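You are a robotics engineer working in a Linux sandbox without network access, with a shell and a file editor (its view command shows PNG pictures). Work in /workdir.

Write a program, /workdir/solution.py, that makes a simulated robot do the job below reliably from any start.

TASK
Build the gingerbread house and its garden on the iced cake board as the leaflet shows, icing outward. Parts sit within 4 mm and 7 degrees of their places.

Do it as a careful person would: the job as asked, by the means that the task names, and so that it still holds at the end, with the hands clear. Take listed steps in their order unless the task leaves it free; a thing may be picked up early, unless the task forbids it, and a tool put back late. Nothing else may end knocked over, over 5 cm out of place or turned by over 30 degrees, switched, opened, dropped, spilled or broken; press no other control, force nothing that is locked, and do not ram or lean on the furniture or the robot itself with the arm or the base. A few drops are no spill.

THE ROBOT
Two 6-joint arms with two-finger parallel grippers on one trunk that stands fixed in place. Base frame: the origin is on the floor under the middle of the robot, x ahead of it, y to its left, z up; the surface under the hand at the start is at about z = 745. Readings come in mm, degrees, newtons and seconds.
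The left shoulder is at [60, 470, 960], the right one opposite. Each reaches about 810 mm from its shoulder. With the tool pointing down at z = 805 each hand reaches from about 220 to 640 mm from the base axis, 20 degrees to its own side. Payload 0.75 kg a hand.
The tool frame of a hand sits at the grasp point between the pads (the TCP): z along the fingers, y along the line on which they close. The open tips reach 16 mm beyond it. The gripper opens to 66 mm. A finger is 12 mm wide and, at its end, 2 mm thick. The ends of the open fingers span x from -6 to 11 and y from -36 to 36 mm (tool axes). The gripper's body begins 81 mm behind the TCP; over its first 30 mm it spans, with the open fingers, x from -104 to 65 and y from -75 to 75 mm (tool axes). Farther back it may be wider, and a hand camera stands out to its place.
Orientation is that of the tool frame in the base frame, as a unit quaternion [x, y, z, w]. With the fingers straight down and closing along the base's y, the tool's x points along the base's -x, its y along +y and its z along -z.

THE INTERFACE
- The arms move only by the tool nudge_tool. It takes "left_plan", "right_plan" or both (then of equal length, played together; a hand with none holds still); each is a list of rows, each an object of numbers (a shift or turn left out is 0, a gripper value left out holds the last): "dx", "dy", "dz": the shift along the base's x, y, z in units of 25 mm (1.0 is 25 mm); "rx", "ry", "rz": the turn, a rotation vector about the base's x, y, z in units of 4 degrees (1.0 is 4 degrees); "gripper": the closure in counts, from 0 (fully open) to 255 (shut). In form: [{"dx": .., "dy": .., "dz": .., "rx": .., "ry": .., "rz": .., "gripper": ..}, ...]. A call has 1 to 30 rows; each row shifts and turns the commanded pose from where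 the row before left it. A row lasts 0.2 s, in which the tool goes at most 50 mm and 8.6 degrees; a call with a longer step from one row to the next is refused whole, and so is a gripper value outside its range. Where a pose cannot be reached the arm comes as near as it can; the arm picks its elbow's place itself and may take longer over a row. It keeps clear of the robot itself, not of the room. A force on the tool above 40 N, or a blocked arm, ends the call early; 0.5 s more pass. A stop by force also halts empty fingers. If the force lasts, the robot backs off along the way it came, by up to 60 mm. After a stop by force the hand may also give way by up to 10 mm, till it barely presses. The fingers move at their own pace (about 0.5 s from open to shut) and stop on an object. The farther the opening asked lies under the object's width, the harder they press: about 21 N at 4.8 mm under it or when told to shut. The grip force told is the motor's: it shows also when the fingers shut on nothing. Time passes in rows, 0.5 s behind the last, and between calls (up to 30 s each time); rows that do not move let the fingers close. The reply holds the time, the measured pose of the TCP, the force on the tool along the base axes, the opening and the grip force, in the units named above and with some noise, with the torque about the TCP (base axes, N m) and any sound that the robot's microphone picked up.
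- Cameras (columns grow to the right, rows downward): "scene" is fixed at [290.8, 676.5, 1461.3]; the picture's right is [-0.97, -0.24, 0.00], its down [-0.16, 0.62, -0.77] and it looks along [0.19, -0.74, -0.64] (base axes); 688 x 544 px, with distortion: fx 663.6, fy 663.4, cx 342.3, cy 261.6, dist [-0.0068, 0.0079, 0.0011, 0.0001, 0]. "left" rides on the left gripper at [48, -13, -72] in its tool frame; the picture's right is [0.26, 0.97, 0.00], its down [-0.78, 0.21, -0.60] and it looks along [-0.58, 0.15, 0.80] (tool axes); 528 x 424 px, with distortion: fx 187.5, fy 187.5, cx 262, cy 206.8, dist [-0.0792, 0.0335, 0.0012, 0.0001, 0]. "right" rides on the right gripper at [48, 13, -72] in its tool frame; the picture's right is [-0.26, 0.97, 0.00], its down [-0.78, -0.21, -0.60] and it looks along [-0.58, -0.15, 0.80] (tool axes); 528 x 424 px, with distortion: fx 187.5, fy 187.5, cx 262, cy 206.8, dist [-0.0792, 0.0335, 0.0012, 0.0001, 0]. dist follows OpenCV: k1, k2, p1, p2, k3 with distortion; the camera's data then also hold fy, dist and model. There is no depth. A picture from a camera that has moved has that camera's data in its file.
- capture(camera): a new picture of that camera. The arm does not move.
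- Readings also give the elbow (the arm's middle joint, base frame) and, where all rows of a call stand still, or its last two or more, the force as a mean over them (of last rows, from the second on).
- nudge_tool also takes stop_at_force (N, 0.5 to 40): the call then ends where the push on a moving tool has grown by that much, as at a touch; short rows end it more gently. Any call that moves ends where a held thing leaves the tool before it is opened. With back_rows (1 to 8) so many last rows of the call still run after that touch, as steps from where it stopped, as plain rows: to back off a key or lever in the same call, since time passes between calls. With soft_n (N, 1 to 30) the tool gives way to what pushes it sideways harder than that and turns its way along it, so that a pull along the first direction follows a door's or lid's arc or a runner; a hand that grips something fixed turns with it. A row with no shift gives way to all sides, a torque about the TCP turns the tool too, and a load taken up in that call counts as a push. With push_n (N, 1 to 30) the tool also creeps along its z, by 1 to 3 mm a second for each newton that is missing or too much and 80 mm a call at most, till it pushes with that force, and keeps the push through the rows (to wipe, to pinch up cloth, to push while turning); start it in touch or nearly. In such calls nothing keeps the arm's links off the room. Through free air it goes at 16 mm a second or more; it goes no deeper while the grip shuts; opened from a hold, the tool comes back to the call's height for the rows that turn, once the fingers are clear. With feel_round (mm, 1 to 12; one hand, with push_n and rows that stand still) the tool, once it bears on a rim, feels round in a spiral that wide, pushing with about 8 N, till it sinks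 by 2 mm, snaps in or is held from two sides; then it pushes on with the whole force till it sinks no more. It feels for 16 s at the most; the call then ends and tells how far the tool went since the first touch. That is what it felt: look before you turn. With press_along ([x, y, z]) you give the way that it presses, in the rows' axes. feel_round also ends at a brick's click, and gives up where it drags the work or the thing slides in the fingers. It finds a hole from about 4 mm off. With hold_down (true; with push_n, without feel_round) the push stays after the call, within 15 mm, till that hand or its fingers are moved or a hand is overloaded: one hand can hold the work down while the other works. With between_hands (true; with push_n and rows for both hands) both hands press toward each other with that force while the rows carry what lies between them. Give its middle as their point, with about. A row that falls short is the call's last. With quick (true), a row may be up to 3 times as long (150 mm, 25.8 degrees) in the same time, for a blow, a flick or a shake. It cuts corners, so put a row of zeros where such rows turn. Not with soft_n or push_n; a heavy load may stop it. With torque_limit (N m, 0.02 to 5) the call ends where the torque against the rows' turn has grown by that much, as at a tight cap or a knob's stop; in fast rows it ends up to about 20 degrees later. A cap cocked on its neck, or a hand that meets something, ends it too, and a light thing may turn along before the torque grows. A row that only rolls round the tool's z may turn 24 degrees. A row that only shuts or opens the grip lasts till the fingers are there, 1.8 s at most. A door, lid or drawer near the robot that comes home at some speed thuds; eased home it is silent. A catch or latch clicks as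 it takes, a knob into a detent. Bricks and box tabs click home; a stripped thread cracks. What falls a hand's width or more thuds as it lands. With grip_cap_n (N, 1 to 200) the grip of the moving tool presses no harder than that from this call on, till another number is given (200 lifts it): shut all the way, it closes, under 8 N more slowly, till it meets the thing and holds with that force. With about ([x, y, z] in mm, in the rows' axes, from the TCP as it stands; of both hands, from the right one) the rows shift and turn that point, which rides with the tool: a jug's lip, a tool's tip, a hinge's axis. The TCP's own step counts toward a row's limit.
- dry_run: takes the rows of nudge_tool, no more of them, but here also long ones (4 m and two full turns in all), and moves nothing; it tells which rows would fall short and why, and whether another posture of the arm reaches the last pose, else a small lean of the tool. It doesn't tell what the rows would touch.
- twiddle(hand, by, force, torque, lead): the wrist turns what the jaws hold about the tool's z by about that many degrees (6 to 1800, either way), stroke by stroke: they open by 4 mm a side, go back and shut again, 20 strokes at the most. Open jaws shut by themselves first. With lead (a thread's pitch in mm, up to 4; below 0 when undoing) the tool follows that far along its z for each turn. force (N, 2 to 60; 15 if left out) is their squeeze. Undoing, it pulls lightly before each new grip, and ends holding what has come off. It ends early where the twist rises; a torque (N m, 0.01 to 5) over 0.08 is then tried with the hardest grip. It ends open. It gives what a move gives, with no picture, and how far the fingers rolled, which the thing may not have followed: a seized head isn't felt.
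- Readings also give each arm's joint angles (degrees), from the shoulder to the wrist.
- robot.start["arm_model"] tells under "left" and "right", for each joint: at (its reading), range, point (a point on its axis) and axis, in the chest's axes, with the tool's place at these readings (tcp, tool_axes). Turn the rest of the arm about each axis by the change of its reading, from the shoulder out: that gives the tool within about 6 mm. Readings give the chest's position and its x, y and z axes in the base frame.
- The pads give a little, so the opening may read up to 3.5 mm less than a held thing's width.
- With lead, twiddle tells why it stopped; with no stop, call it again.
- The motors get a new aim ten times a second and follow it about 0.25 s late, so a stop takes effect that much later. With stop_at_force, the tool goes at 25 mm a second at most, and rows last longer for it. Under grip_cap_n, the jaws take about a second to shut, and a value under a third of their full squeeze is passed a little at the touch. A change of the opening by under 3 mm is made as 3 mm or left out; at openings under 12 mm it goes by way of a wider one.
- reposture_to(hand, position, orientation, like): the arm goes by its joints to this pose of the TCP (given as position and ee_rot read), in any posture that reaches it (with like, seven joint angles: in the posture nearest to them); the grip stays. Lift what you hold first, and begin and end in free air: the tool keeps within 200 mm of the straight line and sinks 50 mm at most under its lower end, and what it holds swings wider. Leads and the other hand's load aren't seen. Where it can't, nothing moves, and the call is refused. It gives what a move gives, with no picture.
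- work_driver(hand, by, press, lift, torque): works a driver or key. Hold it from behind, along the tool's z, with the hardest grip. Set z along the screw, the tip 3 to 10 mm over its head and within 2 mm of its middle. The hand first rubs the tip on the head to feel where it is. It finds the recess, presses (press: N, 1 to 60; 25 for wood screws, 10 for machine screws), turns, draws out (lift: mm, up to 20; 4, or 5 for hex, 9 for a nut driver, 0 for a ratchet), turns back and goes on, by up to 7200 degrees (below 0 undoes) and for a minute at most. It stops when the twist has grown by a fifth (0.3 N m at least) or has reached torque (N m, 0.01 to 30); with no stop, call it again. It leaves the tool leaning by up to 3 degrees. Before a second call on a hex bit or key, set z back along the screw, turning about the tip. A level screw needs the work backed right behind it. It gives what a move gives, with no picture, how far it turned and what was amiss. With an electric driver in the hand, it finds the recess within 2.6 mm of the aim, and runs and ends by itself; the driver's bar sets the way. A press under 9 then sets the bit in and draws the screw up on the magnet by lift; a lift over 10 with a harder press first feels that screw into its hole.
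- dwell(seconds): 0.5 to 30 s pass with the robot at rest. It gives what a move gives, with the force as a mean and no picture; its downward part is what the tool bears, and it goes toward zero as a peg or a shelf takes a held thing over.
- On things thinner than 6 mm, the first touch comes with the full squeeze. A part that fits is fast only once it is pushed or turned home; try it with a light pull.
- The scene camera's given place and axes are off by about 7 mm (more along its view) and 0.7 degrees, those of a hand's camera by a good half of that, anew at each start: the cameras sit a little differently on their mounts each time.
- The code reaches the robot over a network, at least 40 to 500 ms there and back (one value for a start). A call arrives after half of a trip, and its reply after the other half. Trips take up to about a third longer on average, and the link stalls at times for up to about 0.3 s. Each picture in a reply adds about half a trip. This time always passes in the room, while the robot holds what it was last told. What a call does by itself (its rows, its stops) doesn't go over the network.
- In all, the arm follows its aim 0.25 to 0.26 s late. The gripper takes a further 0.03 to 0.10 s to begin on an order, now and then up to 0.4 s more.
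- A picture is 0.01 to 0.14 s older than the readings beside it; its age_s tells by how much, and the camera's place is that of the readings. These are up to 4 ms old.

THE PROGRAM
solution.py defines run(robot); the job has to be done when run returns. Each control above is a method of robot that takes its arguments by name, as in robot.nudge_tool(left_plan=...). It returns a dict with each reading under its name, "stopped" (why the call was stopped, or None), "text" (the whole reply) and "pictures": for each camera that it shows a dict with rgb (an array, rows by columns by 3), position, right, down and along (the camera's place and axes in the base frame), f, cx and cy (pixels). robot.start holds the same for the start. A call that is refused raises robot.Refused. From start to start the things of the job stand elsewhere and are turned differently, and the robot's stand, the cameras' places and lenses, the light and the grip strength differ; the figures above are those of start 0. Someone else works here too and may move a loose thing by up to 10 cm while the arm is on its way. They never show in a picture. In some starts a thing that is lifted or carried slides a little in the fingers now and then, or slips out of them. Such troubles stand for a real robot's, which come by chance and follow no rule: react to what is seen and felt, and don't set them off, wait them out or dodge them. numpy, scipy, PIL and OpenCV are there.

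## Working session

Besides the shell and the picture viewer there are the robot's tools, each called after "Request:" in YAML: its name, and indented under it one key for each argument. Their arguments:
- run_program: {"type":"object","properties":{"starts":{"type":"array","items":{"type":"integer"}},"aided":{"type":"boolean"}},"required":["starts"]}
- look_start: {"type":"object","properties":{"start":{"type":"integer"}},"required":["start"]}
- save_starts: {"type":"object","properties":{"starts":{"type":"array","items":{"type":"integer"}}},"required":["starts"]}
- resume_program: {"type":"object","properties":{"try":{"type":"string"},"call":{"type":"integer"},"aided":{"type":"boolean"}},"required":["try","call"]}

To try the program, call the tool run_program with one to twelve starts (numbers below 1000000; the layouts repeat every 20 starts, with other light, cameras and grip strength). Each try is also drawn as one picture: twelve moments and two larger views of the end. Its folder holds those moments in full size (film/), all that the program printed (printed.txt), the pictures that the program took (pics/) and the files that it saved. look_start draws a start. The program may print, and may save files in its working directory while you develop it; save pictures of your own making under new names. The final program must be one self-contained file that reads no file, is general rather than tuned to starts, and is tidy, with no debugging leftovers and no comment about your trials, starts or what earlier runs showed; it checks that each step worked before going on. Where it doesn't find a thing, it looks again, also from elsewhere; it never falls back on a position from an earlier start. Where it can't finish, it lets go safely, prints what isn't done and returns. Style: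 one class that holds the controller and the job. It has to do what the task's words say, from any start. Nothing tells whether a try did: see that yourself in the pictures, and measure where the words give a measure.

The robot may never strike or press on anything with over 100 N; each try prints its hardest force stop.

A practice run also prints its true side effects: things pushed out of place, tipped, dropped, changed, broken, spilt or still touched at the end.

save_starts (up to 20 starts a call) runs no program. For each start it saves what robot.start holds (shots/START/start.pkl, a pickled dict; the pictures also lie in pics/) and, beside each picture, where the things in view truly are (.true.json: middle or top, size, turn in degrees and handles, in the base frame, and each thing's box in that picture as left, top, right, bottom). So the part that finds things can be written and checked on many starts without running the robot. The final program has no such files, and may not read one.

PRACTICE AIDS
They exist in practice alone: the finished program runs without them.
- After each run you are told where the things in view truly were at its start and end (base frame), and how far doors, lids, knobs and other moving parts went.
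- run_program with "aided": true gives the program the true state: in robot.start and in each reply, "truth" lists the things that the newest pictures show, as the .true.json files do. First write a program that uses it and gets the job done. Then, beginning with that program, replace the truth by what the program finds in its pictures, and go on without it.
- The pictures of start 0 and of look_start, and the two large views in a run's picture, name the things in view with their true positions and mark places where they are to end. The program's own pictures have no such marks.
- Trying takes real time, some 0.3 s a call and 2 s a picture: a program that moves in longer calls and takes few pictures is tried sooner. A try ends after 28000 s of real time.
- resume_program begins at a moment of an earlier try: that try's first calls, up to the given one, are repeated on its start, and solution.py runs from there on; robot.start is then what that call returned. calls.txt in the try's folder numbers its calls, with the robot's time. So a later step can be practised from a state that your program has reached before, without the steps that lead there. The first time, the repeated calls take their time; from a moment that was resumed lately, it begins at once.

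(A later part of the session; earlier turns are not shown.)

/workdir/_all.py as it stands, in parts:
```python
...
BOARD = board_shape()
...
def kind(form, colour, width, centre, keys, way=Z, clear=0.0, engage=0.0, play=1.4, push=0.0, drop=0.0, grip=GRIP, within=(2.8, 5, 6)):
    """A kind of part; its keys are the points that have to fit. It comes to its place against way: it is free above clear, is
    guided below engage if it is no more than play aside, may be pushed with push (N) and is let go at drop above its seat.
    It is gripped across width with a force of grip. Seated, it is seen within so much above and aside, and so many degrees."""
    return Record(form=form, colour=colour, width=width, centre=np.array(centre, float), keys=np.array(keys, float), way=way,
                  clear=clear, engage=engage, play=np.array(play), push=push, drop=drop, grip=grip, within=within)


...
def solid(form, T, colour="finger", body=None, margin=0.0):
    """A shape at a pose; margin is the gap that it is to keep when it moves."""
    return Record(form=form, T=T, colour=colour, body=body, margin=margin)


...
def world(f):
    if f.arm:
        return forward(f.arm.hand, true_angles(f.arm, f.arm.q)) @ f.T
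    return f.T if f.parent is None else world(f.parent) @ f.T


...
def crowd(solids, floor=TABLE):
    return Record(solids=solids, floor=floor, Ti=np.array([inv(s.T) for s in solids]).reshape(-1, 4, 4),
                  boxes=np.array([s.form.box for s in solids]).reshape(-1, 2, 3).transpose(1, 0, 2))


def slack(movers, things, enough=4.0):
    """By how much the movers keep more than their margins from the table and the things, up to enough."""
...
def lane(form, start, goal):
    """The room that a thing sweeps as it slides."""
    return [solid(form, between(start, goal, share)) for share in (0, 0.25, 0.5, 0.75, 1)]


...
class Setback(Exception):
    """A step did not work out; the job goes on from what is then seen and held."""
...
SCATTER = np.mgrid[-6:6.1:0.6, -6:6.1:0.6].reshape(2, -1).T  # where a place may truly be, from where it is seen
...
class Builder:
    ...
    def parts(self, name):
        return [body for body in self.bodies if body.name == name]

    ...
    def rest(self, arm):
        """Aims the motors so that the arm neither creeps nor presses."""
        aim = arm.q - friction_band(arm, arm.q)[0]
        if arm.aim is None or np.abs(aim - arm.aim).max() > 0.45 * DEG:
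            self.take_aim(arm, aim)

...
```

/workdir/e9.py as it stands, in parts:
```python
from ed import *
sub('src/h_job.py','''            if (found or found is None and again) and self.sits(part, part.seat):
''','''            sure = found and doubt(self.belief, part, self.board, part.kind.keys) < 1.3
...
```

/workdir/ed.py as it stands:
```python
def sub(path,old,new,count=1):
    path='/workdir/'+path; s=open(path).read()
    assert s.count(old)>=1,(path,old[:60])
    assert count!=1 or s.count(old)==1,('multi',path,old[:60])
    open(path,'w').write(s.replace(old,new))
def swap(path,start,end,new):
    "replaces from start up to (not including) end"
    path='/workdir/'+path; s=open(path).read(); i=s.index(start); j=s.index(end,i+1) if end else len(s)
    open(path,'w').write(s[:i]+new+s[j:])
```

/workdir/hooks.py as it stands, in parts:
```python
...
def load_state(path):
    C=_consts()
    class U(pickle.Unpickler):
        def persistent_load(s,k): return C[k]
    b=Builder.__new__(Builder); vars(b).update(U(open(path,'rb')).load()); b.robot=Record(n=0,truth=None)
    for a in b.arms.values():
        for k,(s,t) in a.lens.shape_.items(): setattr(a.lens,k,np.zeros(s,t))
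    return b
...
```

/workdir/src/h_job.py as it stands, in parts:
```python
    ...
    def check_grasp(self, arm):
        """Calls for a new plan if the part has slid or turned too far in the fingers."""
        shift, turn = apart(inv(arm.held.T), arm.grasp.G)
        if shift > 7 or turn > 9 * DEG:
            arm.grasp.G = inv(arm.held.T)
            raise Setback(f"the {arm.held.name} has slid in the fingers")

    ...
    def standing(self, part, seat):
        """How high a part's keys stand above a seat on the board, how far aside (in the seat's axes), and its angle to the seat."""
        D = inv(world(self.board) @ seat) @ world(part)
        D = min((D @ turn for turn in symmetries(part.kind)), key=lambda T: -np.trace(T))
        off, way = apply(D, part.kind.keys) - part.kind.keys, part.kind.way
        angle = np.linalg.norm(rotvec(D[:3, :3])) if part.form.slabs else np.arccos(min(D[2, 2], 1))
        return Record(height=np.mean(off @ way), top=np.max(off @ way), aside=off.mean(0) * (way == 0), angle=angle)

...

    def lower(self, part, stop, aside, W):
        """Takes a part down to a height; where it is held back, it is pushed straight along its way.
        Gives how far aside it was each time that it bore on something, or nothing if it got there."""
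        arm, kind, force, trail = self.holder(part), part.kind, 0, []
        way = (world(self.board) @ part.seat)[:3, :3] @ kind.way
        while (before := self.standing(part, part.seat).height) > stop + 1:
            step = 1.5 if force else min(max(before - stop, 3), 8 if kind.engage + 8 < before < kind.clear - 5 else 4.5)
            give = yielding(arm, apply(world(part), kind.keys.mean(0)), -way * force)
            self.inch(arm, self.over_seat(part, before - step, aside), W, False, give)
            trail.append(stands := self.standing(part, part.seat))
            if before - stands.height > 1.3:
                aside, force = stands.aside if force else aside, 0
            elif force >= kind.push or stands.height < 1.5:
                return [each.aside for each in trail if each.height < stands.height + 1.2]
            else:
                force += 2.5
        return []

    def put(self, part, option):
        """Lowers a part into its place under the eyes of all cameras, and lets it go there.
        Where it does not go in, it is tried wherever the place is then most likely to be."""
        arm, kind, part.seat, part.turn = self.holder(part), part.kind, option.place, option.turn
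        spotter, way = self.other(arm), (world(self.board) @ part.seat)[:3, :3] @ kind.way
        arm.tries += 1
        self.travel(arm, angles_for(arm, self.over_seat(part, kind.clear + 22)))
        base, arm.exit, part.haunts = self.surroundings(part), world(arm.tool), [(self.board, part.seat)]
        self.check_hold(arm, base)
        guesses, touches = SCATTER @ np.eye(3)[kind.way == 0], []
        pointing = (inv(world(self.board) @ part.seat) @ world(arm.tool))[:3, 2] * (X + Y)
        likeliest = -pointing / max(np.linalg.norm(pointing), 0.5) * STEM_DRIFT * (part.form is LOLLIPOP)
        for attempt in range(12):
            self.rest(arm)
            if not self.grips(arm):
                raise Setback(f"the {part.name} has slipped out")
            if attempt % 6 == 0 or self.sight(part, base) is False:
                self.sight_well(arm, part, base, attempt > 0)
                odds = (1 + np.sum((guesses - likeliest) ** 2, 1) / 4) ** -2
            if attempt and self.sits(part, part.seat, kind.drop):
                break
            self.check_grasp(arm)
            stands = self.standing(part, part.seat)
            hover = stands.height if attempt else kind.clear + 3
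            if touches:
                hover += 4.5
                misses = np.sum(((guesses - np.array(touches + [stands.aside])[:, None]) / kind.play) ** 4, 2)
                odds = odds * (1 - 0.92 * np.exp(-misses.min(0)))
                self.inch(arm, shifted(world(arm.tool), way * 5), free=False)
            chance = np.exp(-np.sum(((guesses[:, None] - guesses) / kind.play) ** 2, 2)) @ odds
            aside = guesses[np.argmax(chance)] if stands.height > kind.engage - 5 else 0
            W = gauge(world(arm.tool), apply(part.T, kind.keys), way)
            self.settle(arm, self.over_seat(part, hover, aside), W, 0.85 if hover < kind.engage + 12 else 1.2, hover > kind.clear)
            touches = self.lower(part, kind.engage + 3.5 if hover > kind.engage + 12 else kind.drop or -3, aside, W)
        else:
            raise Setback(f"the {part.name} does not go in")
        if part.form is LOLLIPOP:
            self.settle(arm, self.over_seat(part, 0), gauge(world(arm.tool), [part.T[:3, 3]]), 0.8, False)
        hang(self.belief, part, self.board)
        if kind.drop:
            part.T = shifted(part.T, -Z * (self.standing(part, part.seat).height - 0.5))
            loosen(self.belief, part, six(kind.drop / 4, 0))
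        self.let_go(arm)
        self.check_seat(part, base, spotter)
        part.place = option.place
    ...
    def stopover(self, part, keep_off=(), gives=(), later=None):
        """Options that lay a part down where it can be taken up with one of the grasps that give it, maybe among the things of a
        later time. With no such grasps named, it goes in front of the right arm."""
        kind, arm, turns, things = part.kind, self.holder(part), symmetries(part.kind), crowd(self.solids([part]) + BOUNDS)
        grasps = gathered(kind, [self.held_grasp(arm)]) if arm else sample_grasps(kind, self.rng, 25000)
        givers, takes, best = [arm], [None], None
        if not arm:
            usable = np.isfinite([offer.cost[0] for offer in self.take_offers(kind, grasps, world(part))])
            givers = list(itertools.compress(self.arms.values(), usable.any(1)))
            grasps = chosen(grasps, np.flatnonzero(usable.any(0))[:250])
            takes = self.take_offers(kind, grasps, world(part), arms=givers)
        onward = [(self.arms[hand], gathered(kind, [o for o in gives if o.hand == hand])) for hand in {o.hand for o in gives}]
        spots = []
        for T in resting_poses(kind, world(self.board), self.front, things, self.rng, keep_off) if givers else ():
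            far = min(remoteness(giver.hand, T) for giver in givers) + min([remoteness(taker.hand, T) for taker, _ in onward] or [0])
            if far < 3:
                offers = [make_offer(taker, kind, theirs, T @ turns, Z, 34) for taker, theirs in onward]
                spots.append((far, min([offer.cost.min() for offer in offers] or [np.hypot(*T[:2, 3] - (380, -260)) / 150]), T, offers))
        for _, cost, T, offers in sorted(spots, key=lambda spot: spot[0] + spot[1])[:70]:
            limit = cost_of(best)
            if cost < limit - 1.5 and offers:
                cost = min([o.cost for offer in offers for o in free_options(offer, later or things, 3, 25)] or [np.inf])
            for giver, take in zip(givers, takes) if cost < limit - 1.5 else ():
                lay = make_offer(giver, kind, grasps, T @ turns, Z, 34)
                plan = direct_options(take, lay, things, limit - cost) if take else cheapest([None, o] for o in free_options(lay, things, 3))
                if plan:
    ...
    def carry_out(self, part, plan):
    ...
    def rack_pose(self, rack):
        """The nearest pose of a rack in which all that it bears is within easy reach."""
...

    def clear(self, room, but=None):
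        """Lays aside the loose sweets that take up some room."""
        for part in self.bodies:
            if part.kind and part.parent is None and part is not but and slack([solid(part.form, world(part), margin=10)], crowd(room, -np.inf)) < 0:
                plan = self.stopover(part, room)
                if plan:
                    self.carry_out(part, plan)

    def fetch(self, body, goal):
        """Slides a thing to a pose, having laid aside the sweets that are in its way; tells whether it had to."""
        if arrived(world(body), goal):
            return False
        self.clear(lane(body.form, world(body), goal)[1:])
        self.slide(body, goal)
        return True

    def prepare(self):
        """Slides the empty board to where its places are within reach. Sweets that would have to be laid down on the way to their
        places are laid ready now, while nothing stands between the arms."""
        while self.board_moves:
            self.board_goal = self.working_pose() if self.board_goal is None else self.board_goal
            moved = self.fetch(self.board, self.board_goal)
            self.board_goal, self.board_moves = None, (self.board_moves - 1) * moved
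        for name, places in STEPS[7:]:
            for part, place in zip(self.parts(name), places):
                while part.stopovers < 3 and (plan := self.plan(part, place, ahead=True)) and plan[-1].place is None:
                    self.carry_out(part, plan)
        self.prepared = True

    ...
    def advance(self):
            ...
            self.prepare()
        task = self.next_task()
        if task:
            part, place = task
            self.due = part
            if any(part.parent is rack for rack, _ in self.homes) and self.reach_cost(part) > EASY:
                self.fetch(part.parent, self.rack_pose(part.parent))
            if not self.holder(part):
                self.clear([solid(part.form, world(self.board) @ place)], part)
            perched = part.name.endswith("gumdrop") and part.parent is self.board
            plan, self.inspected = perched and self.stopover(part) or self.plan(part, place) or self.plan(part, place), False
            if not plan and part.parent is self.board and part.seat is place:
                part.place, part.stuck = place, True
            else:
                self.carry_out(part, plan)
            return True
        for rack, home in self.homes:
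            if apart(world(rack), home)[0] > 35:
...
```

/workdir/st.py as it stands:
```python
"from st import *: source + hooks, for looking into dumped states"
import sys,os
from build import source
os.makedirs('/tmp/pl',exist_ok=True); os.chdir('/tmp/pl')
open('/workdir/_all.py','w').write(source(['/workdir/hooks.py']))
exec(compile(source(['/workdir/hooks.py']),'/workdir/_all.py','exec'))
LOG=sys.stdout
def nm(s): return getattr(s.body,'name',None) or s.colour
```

```bash
cd /workdir && python - <<'E'
from ed import *
p='src/h_job.py'
sub(p,'''    def lower(self, part, stop, aside, W):
        """Takes a part down to a height; where it is held back, it is pushed straight along its way.
''','''    def lower(self, part, stop, aside, W, push):
        """Takes a part down to a height; where it is held back, it is pushed straight along its way with up to that force.
''')
sub(p,'elif force >= kind.push or','elif force >= push or')
sub(p,'''        Where it does not go in, it is tried wherever the place is then most likely to be."""''','''        Where it does not go in, it is tried wherever the place is then most likely to be; deep in a slot, it is pushed harder."""''')
sub(p,'guesses, touches = SCATTER @ np.eye(3)[kind.way == 0], []','guesses, touches, jams = SCATTER @ np.eye(3)[kind.way == 0], [], 0')
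sub(p,'''        for attempt in range(12):
            self.rest(arm)''','''        for attempt in itertools.count():
            self.rest(arm)''')
sub(p,'''                break
            self.check_grasp(arm)
            stands = self.standing(part, part.seat)
''','''                break
            if attempt >= 11 + min(jams, 8):
                raise Setback(f"the {part.name} does not go in")
            self.check_grasp(arm)
            stands = self.standing(part, part.seat)
            jams += bool(touches) and stands.height < kind.engage - 10
''')
sub(p,'''            touches = self.lower(part, kind.engage + 3.5 if hover > kind.engage + 12 else kind.drop or -3, aside, W)
        else:
            raise Setback(f"the {part.name} does not go in")
''','''            stop = kind.engage + 3.5 if hover > kind.engage + 12 else kind.drop or -3
            touches = self.lower(part, stop, aside, W, max(kind.push, min(2.5 * jams + 2.5, 10) * (stands.height < kind.engage - 10)))
''')
swap(p,'''    def clear(self, room''','''    def fetch(''','''    def takes_up(self, part, room):
        return slack([solid(part.form, world(part), margin=10)], crowd(room, -np.inf)) < 0

    def clear(self, room, but=None):
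        """Lays aside the loose sweets that take up some room, off the board if that can be done."""
        for part in self.bodies:
            if part.kind and part.parent is None and part is not but and self.takes_up(part, room):
                plan = self.stopover(part, room + [solid(BOARD, world(self.board))]) or self.stopover(part, room)
                if plan:
                    self.carry_out(part, plan)
                    part.stopovers = 0

''')
sub(p,'''                while part.stopovers < 3 and (plan := self.plan(part, place, ahead=True)) and plan[-1].place is None:
                    self.carry_out(part, plan)
''','''                while part.stopovers < 3 + 2 * self.takes_up(part, [solid(BOARD, world(self.board))]):
                    plan = self.plan(part, place, ahead=True)
                    if not plan or plan[-1].place is not None:
                        break
                    self.carry_out(part, plan)
''')
sub(p,'''                self.clear([solid(part.form, world(self.board) @ place)], part)
''','''                board = world(self.board)
                self.clear([solid(BOARD, board) if part.form.slabs else solid(part.form, board @ place)], part)
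''')
sub(p,'''later time. With no such grasps named, it goes in front of the right arm."""''','''later time. With no such grasps named, it goes in front of the right arm, or only a little aside if it was laid ready."""''')
sub(p,'''        spots = []
''','''        spots, near = [], world(part)[:2, 3] if keep_off and self.prepared else (380, -260)
''')
sub(p,'np.hypot(*T[:2, 3] - (380, -260))','np.hypot(*T[:2, 3] - near)')
E
grep -n "def lane" -A8 src/f*.py; grep -n "fetch\|clear\|stopover at" runs/023_start108/log.txt | sed -n 12,24p | cut -c1-170; ls runs/023_start108/st*; sed -n '/def put/,/def check_seat/p' src/h_job.py
```

```text
src/f_plan.py:243:def lane(form, start, goal):
src/f_plan.py-244-    """The room that a thing sweeps as it slides."""
src/f_plan.py-245-    return [solid(form, between(start, goal, share)) for share in (0, 0.25, 0.5, 0.75, 1)]
src/f_plan.py-246-
src/f_plan.py-247-
src/f_plan.py-248-def arrived(T, goal):
src/f_plan.py-249-    shift, turn = apart(T, goal)
src/f_plan.py-250-    return shift < 12 and turn < 5 * DEG
src/f_plan.py-251-
253: 642.4  PLAN l@[ 0.  0. 12.] tilt 8 depth 16 l@[ 0.  0. 12.] tilt 8 depth 16 cost 1.0 stopover at [557.8 194.2 745. ]
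523:1088.5 #686 fetch panel rack [492.1 319.5 743.4]
524:1088.5  PLAN l@[ 0. -0. -0.] tilt 6 depth 16 l@[ 0. -0. -0.] tilt 15 depth 16 cost 4.6 stopover at [393.5 113.8 769.5]
558:1178.2 (fetch took 13.5s cpu)
runs/023_start108/st0000.pkl
runs/023_start108/st0441.pkl
runs/023_start108/st0492.pkl
runs/023_start108/st0563.pkl
runs/023_start108/st0633.pkl
runs/023_start108/st0686.pkl
runs/023_start108/st0842.pkl
runs/023_start108/st0890.pkl
runs/023_start108/st0965.pkl
runs/023_start108/st1017.pkl
runs/023_start108/st1038.pkl
runs/023_start108/st1115.pkl
runs/023_start108/st1183.pkl
runs/023_start108/st1226.pkl
runs/023_start108/st1268.pkl
runs/023_start108/st1311.pkl
runs/023_start108/st1355.pkl
runs/023_start108/st1396.pkl
runs/023_start108/st1450.pkl
runs/023_start108/st1491.pkl
runs/023_start108/st1534.pkl
runs/023_start108/st1578.pkl
runs/023_start108/start.pkl
    def put(self, part, option):
        """Lowers a part into its place under the eyes of all cameras, and lets it go there.
        Where it does not go in, it is tried wherever the place is then most likely to be; deep in a slot, it is pushed harder."""
        arm, kind, part.seat, part.turn = self.holder(part), part.kind, option.place, option.turn
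        spotter, way = self.other(arm), (world(self.board) @ part.seat)[:3, :3] @ kind.way
        arm.tries += 1
        self.travel(arm, angles_for(arm, self.over_seat(part, kind.clear + 22)))
        base, arm.exit, part.haunts = self.surroundings(part), world(arm.tool), [(self.board, part.seat)]
        self.check_hold(arm, base)
        guesses, touches, jams = SCATTER @ np.eye(3)[kind.way == 0], [], 0
        pointing = (inv(world(self.board) @ part.seat) @ world(arm.tool))[:3, 2] * (X + Y)
        likeliest = -pointing / max(np.linalg.norm(pointing), 0.5) * STEM_DRIFT * (part.form is LOLLIPOP)
        for attempt in itertools.count():
            self.rest(arm)
            if not self.grips(arm):
                raise Setback(f"the {part.name} has slipped out")
            if attempt % 6 == 0 or self.sight(part, base) is False:
                self.sight_well(arm, part, base, attempt > 0)
                odds = (1 + np.sum((guesses - likeliest) ** 2, 1) / 4) ** -2
            if attempt and self.sits(part, part.seat, kind.drop):
                break
            if attempt >= 11 + min(jams, 8):
                raise Setback(f"the {part.name} does not go in")
            self.check_grasp(arm)
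            stands = self.standing(part, part.seat)
            jams += bool(touches) and stands.height < kind.engage - 10
            hover = stands.height if attempt else kind.clear + 3
            if touches:
                hover += 4.5
                misses = np.sum(((guesses - np.array(touches + [stands.aside])[:, None]) / kind.play) ** 4, 2)
                odds = odds * (1 - 0.92 * np.exp(-misses.min(0)))
                self.inch(arm, shifted(world(arm.tool), way * 5), free=False)
            chance = np.exp(-np.sum(((guesses[:, None] - guesses) / kind.play) ** 2, 2)) @ odds
            aside = guesses[np.argmax(chance)] if stands.height > kind.engage - 5 else 0
            W = gauge(world(arm.tool), apply(part.T, kind.keys), way)
            self.settle(arm, self.over_seat(part, hover, aside), W, 0.85 if hover < kind.engage + 12 else 1.2, hover > kind.clear)
            stop = kind.engage + 3.5 if hover > kind.engage + 12 else kind.drop or -3
            touches = self.lower(part, stop, aside, W, max(kind.push, min(2.5 * jams + 2.5, 10) * (stands.height < kind.engage - 10)))
        if part.form is LOLLIPOP:
            self.settle(arm, self.over_seat(part, 0), gauge(world(arm.tool), [part.T[:3, 3]]), 0.8, False)
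        hang(self.belief, part, self.board)
        if kind.drop:
            part.T = shifted(part.T, -Z * (self.standing(part, part.seat).height - 0.5))
            loosen(self.belief, part, six(kind.drop / 4, 0))
        self.let_go(arm)
        self.check_seat(part, base, spotter)
        part.place = option.place

    def check_seat(self, part, base, spotter):
```

```bash
cd /workdir && python - <<'E'
from ed import *
p='src/h_job.py'
sub(p,'jams += bool(touches) and stands.height < kind.engage - 10','jams += bool(touches) and max(stands.height + 8, 20) < kind.engage')
sub(p,'W, max(kind.push, min(2.5 * jams + 2.5, 10) * (stands.height < kind.engage - 10)))','W, min(kind.push + 2.5 * jams, 10))')
E
grep -n "lower" hooks.py | head -3; cat > t78.py <<'E'
from st import *
import time
b=load_state('/workdir/runs/023_start108/st0686.pkl')
rack=b.parts('panel rack')[0]; goal=b.rack_pose(rack); room=lane(rack.form,world(rack),goal)[1:]; B=world(b.board)
for p in b.bodies:
    if p.kind and p.parent is None:
        print(p.name,world(p)[:3,3].round(),b.takes_up(p,room),b.takes_up(p,[solid(BOARD,B)]))
        if b.takes_up(p,room):
            for k in range(2):
                t=time.time(); pl=b.stopover(p,room+[solid(BOARD,B)]); print('   ',pl and (pl[-1].T[:3,3].round(),pl[-1].hand,pl[-1].cost),time.time()-t)
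E
OMP_NUM_THREADS=1 python t78.py & python build.py hooks.py exp.py; (OMP_NUM_THREADS=1 timeout 500 python fake.py 8 2>&1 | tail -8); wait; grep "stopover\|fetch\|SETB" /tmp/fake8/log.txt | cut -c1-160
```

```text
2835 lines
   0.0 #0 rack_pose panel rack
lollipop [364.  22. 770.] False True
lollipop [350. 330. 755.] True False
    (array([589., 153., 756.]), 'left', np.float64(3.6244249121960554)) 1.164780616760254
    (array([355., 227., 756.]), 'left', np.float64(1.8179522261058665)) 0.9300382137298584
red gumdrop [ 435. -428.  744.] False False
yellow gumdrop [ 360. -169.  745.] False False
green gumdrop [558. 194. 744.] False False
Not in place: lollipop, lollip | placed 11 setbacks 1 calls 1463 cpu 331
  21.8  #8 fetch board [403.  55. 758.]
  21.8   PLAN r@[-0. -0. -0.] tilt 4 depth 16 r@[-0. -0. -0.] tilt 4 depth 16 cost 1.2 stopover at [ 379.1 -233.1  756. ]
 103.3  (fetch took 3.3s cpu)
 103.3  #75 fetch board [403.2  53.  758. ]
 103.3  PLAN r@[ 0. -0. -0.] tilt 10 depth 16 r@[ 0. -0. -0.] tilt 15 depth 16 cost 2.3 stopover at [341.8  34.1 769.5]
 140.1  PLAN l@[ 0. -0. -0.] tilt 7 depth 16 l@[ 0. -0. -0.] tilt 7 depth 16 cost 6.0 stopover at [346.6 303.4 756. ]
 196.5  PLAN l@[ 0. -0. -0.] tilt 3 depth 16 l@[ 0. -0. -0.] tilt 3 depth 16 cost 4.0 stopover at [346.6 307.9 756. ]
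 232.4  PLAN r@[ 0. -0. -0.] tilt 42 depth 16 r@[ 0. -0. -0.] tilt 38 depth 16 cost 3.4 stopover at [389.9  55.6 769.5]
 278.1  PLAN l@[ 0. -0. -0.] tilt 17 depth 16 l@[ 0. -0. -0.] tilt 17 depth 16 cost 3.9 stopover at [556.9 162.9 756. ]
 314.9  PLAN l@[ 0. -0. -0.] tilt 9 depth 16 l@[ 0. -0. -0.] tilt 12 depth 16 cost 3.5 stopover at [583.3 185.5 756. ]
 338.1  PLAN r@[-0. -0. 12.] tilt 0 depth 16 r@[-0. -0. 12.] tilt 0 depth 16 cost 2.0 stopover at [ 350.8 -152.6  745. ]
 368.3  PLAN r@[-0. -0. 12.] tilt 26 depth 16 r@[-0. -0. 12.] tilt 26 depth 16 cost 1.2 stopover at [350.5 -27.7 758.5]
 399.9  PLAN l@[ 0.  0. 12.] tilt 0 depth 16 l@[ 0.  0. 12.] tilt 0 depth 16 cost 1.0 stopover at [345.7 246.7 745. ]
 758.8 #625 fetch panel rack [492.5 314.6 745. ]
 758.8  PLAN l@[ 0. -0. -0.] tilt 3 depth 16 l@[ 0. -0. -0.] tilt 9 depth 16 cost 3.1 stopover at [555.6 138.1 756. ]
1219.5 PLAN l@[ 0. -0. -0.] tilt 27 depth 16 l@[ 0. -0. -0.] tilt 28 depth 16 cost 4.4 stopover at [566.3 115.8 756. ]
1250.5 PLAN l@[ 0. -0. -0.] tilt 10 depth 16 l@[ 0. -0. -0.] tilt 11 depth 16 cost 6.3 stopover at [562.  135.3 756. ]
1283.6 PLAN l@[ 0. -0. -0.] tilt 7 depth 16 l@[ 0. -0. -0.] tilt 18 depth 16 cost 8.2 stopover at [354.7 -79.8 769.5]
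1325.5 PLAN r@[ 0. -0. -0.] tilt 10 depth 16 r@[ 0. -0. -0.] tilt 9 depth 16 cost 4.9 stopover at [350.6 -65.8 769.5]
1393.1 PLAN r@[ 0. -0. -0.] tilt 18 depth 16 r@[ 0. -0. -0.] tilt 19 depth 16 cost 5.6 stopover at [ 599.7 -417.9  756. ]
1421.7 SETBACK0 no grasp brings the lollipop to its place
1421.7 PLAN r@[ 0. -0. -0.] tilt 3 depth 16 r@[ 0. -0. -0.] tilt 3 depth 16 cost 4.4 stopover at [ 358.5 -404.8  756. ]
1458.0 PLAN r@[ 0. -0. -0.] tilt 12 depth 16 r@[ 0. -0. -0.] tilt 12 depth 16 cost 4.2 stopover at [349.4 -74.5 769.5]
1497.0 PLAN r@[ 0. -0. -0.] tilt 9 depth 16 r@[ 0. -0. -0.] tilt 10 depth 16 cost 5.1 stopover at [ 351.6 -410.1  756. ]
1536.4 PLAN r@[ 0. -0. -0.] tilt 6 depth 16 r@[ 0. -0. -0.] tilt 7 depth 16 cost 4.1 stopover at [349.9 -70.8 769.5]
1571.5 PLAN r@[ 0. -0.  0.] tilt 25 depth 16 r@[ 0. -0.  0.] tilt 24 depth 16 cost 4.8 stopover at [ 356.9 -404.7  756. ]
1607.0 PLAN r@[ 0. -0. -0.] tilt 6 depth 16 r@[ 0. -0. -0.] tilt 5 depth 16 cost 2.3 stopover at [350.4 -87.  769.5]
1641.5 PLAN r@[ 0. -0. -0.] tilt 5 depth 16 r@[ 0. -0. -0.] tilt 8 depth 16 cost 5.1 stopover at [342.4 -74.8 769.5]
1686.0 PLAN l@[ 0. -0. -0.] tilt 22 depth 16 l@[ 0. -0. -0.] tilt 22 depth 16 cost 4.1 stopover at [502.4 175.5 769.5]
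```

```bash
cd /workdir && grep "plan lolli\|PLAN" /tmp/fake8/log.txt | cut -c1-150 | sed -n '2,18p;48,80p'; ls /tmp/fake8/st*; sed -n 95,204p src/f_plan.py
```

```text
 103.3  #75 plan lollipop [-40. -48.  41.]
 103.3  PLAN r@[ 0. -0. -0.] tilt 10 depth 16 r@[ 0. -0. -0.] tilt 15 depth 16 cost 2.3 stopover at [341.8  34.1 769.5]
 140.1  #105 plan lollipop [-40. -48.  41.]
 140.1  PLAN l@[ 0. -0. -0.] tilt 7 depth 16 l@[ 0. -0. -0.] tilt 7 depth 16 cost 6.0 stopover at [346.6 303.4 756. ]
 196.5  #140 plan lollipop [-40. -48.  41.]
 196.5  PLAN l@[ 0. -0. -0.] tilt 3 depth 16 l@[ 0. -0. -0.] tilt 3 depth 16 cost 4.0 stopover at [346.6 307.9 756. ]
 232.4  #169 plan lollipop [ 40. -48.  41.]
 232.4  PLAN r@[ 0. -0. -0.] tilt 42 depth 16 r@[ 0. -0. -0.] tilt 38 depth 16 cost 3.4 stopover at [389.9  55.6 769.5]
 278.1  #201 plan lollipop [ 40. -48.  41.]
 278.1  PLAN l@[ 0. -0. -0.] tilt 17 depth 16 l@[ 0. -0. -0.] tilt 17 depth 16 cost 3.9 stopover at [556.9 162.9 756. ]
 314.9  #231 plan lollipop [ 40. -48.  41.]
 314.9  PLAN l@[ 0. -0. -0.] tilt 9 depth 16 l@[ 0. -0. -0.] tilt 12 depth 16 cost 3.5 stopover at [583.3 185.5 756. ]
 338.1  PLAN r@[-0. -0. 12.] tilt 0 depth 16 r@[-0. -0. 12.] tilt 0 depth 16 cost 2.0 stopover at [ 350.8 -152.6  745. ]
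 368.3  PLAN r@[-0. -0. 12.] tilt 26 depth 16 r@[-0. -0. 12.] tilt 26 depth 16 cost 1.2 stopover at [350.5 -27.7 758.5]
 399.9  PLAN l@[ 0.  0. 12.] tilt 0 depth 16 l@[ 0.  0. 12.] tilt 0 depth 16 cost 1.0 stopover at [345.7 246.7 745. ]
 454.6 PLAN l@[ 0.  0. 38.] tilt 3 depth 26 l@[ 0.  0. 38.] tilt 3 depth 26 cost 0.7 
 506.2 PLAN l@[-1.  0. 34.] tilt 22 depth 36 l@[-1.  0. 34.] tilt 22 depth 36 cost 1.0 
1497.0 PLAN r@[ 0. -0. -0.] tilt 9 depth 16 r@[ 0. -0. -0.] tilt 10 depth 16 cost 5.1 stopover at [ 351.6 -410.1  756. ]
1536.4 #1310 plan lollipop [-40. -48.  41.]
1536.4 PLAN r@[ 0. -0. -0.] tilt 6 depth 16 r@[ 0. -0. -0.] tilt 7 depth 16 cost 4.1 stopover at [349.9 -70.8 769.5]
1571.5 #1339 plan lollipop [-40. -48.  41.]
1571.5 #1339 plan lollipop [-40. -48.  41.]
1571.5 PLAN r@[ 0. -0.  0.] tilt 25 depth 16 r@[ 0. -0.  0.] tilt 24 depth 16 cost 4.8 stopover at [ 356.9 -404.7  756. ]
1607.0 #1368 plan lollipop [-40. -48.  41.]
1607.0 PLAN r@[ 0. -0. -0.] tilt 6 depth 16 r@[ 0. -0. -0.] tilt 5 depth 16 cost 2.3 stopover at [350.4 -87.  769.5]
1641.5 #1397 plan lollipop [-40. -48.  41.]
1641.5 #1397 plan lollipop [-40. -48.  41.]
1641.5 PLAN r@[ 0. -0. -0.] tilt 5 depth 16 r@[ 0. -0. -0.] tilt 8 depth 16 cost 5.1 stopover at [342.4 -74.8 769.5]
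1686.0 #1428 plan lollipop [-40. -48.  41.]
1686.0 PLAN l@[ 0. -0. -0.] tilt 22 depth 16 l@[ 0. -0. -0.] tilt 22 depth 16 cost 4.1 stopover at [502.4 175.5 769.5]
/tmp/fake8/st0000.pkl
/tmp/fake8/st0393.pkl
/tmp/fake8/st0440.pkl
/tmp/fake8/st0506.pkl
/tmp/fake8/st0572.pkl
/tmp/fake8/st0625.pkl
/tmp/fake8/st0763.pkl
/tmp/fake8/st0803.pkl
/tmp/fake8/st0870.pkl
/tmp/fake8/st0918.pkl
/tmp/fake8/st1001.pkl
/tmp/fake8/st1066.pkl
/tmp/fake8/st1096.pkl
/tmp/fake8/st1125.pkl
/tmp/fake8/st1156.pkl
/tmp/fake8/st1193.pkl
/tmp/fake8/st1221.pkl
/tmp/fake8/st1250.pkl
/tmp/fake8/st1280.pkl
/tmp/fake8/st1310.pkl
/tmp/fake8/st1339.pkl
/tmp/fake8/st1368.pkl
/tmp/fake8/st1397.pkl
/tmp/fake8/st1428.pkl
/tmp/fake8/start.pkl
    stem = PINCH - grasps.G[:, None, 2, :3] * np.arange(12, 54, 5)[:, None]
    stem[..., 1] = np.abs(stem[..., 1]) - kind.width / 2
    return chosen(grasps, (distance(FINGERS[1], stem.reshape(-1, 3)).reshape(count, -1).min(1) > 4.5) & (np.abs(across[:, 2]) < 0.78))


def symmetries(kind):
    """The turns of a part that leave it as it is."""
    if kind.form.slabs:
        return np.array([flat(0, 0, angle, 0) for angle in ((0,) if kind.colour == "ginger" else (0, np.pi))])
    spins = np.array([flat(0, 0, angle, 0) for angle in np.arange(30) * 12 * DEG])
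    return np.r_[spins, spins @ pose(R=rot(X * np.pi))] if kind.form is STICK else spins


def backed(tool, by):
    return shifted(tool, -tool[..., :3, 2] * np.asarray(by)[..., None])


def make_offer(arm, kind, grasps, T, way, rise):
    """The costs for an arm of the grasps on a part at each of the poses T, from which it is to rise along way."""
    tools = T[:, None] @ grasps.G
    cost = np.max([strain(arm, t) for t in (tools, shifted(tools, way * rise), backed(tools, grasps.depth + 14))], 0)
    torque = np.linalg.norm(np.cross(grasps.lever @ T[:, :3, :3].transpose(0, 2, 1), way), axis=-1)
    cost = cost + grasps.cost + 0.8 * (1 + tools[..., 2, 2]) + torque / 70
    lowest = np.min([tools[..., 2, :] @ (x, y, z, 1) for x, z in ((0, 15), (9, 15)) for y in (-13, 13)]
                    + [tools[..., 2, :] @ (x, y, -81, 1) for x in (-24, 24) for y in (-75, 75)], 0)
    cost = np.where(lowest > TABLE + 1, cost, np.inf)
    return Record(arm=arm, kind=kind, grasps=grasps, T=T, way=way, rise=rise, tools=tools, cost=cost, checked={})


def clearance_cost(offer, turn, g, things):
    """What the nearness of other things adds to the cost of an option."""
    if (turn, g) not in offer.checked:
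        hand, grasps, tool = offer.arm.hand, offer.grasps, offer.tools[turn, g]
        wide, back = grasps.width[g] + PLAY, grasps.depth[g] + 14
        least = 4.0
        for T, gap in ((tool, wide), (backed(tool, back), wide), (backed(tool, back / 2), wide),
                       (shifted(tool, offer.way * offer.rise), grasps.width[g]), (shifted(tool, offer.way * offer.rise / 2), grasps.width[g])):
            least = slack(hand_solids(hand, T, gap) + arm_solids(hand, inverse(hand, T))[:1], things, least)
            if least < 0:
                break
        if least >= 0:
            least = min(least, room_between(PALMS[hand], offer.kind.form, inv(grasps.G[g]), 10) - 6)
        offer.checked[turn, g] = np.square(1 - least / 4) * 1.2 if least >= 0 else np.inf
    return offer.checked[turn, g]


def option(offer, turn, g, cost):
    grasps = offer.grasps
    return Record(hand=offer.arm.hand, G=grasps.G[g], width=grasps.width[g], depth=grasps.depth[g], T=offer.T[turn],
                  way=offer.way, rise=offer.rise, cost=cost)


def families(cost, tools, lever, grain=45):
    """The usable options in families of like grasps, the cheapest first; of each family, ever dearer members."""
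    turn, g = np.nonzero(np.isfinite(cost))
    order = np.argsort(cost[turn, g])
    turn, g = turn[order], g[order]
    traits = np.c_[tools[turn, g, :3, 2] * 2.6, tools[turn, g, :3, 1] * 0.8, lever[g] / grain].round().astype(int)
    _, first, family = np.unique((traits + 8) @ 16 ** np.arange(9), return_index=True, return_inverse=True)
    for k in np.argsort(first):
        members = np.flatnonzero(family == k)
        members = members[np.unique(np.geomspace(1, len(members), 9).astype(int)) - 1]
        yield list(zip(turn[members], g[members]))


def free_options(offer, things, wanted=40, tried=120, grain=45):
    """A varied choice of an offer's options that touch nothing, cheapest first."""
    found = []
    for family in itertools.islice(families(offer.cost, offer.tools, offer.grasps.lever, grain), tried):
        for turn, g in family:
            if np.isfinite(clearance_cost(offer, turn, g, things)):
                found.append(option(offer, turn, g, offer.cost[turn, g] + clearance_cost(offer, turn, g, things)))
                break
        if len(found) == wanted:
            break
    return sorted(found, key=lambda o: o.cost)


def direct_options(take, give, things, limit=np.inf):
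    """The cheapest pair of options found that take and give a part with one grasp, or None."""
    cost, best = take.cost + give.cost, None
    by_end = [families(cost, np.broadcast_to(end.tools, give.tools.shape), give.grasps.lever) for end in (give, take)]
    for family in itertools.chain(*[itertools.islice(each, 60) for each in by_end]):
        for turn, g in family:
            if cost[turn, g] < limit - 0.1 and np.isfinite(clearance_cost(take, 0, g, things)):
                total = cost[turn, g] + clearance_cost(take, 0, g, things) + clearance_cost(give, turn, g, things)
                if total < limit:
                    limit, best = total, [option(take, 0, g, 0), option(give, turn, g, total)]
    return best


def cost_of(plan):
    return plan[-1].cost if plan else np.inf


def cheapest(plans):
    return min(plans, key=cost_of, default=None)


def others_built(board, name, place):
    """The parts that are in their places when one goes into its own as the last of its step."""
    steps = STEPS[:[step for step, _ in STEPS].index(name) + 1]
    return [solid(KINDS[step].form, board @ other) for step, places in steps for other in places if other is not place]


def remoteness(hand, T):
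    """Roughly what it costs a hand that a pose lies beyond its reach from straight above."""
    return max(np.linalg.norm((T[:3, 3] - SHOULDER[hand])[:2]) - 580, 0) / 45
```

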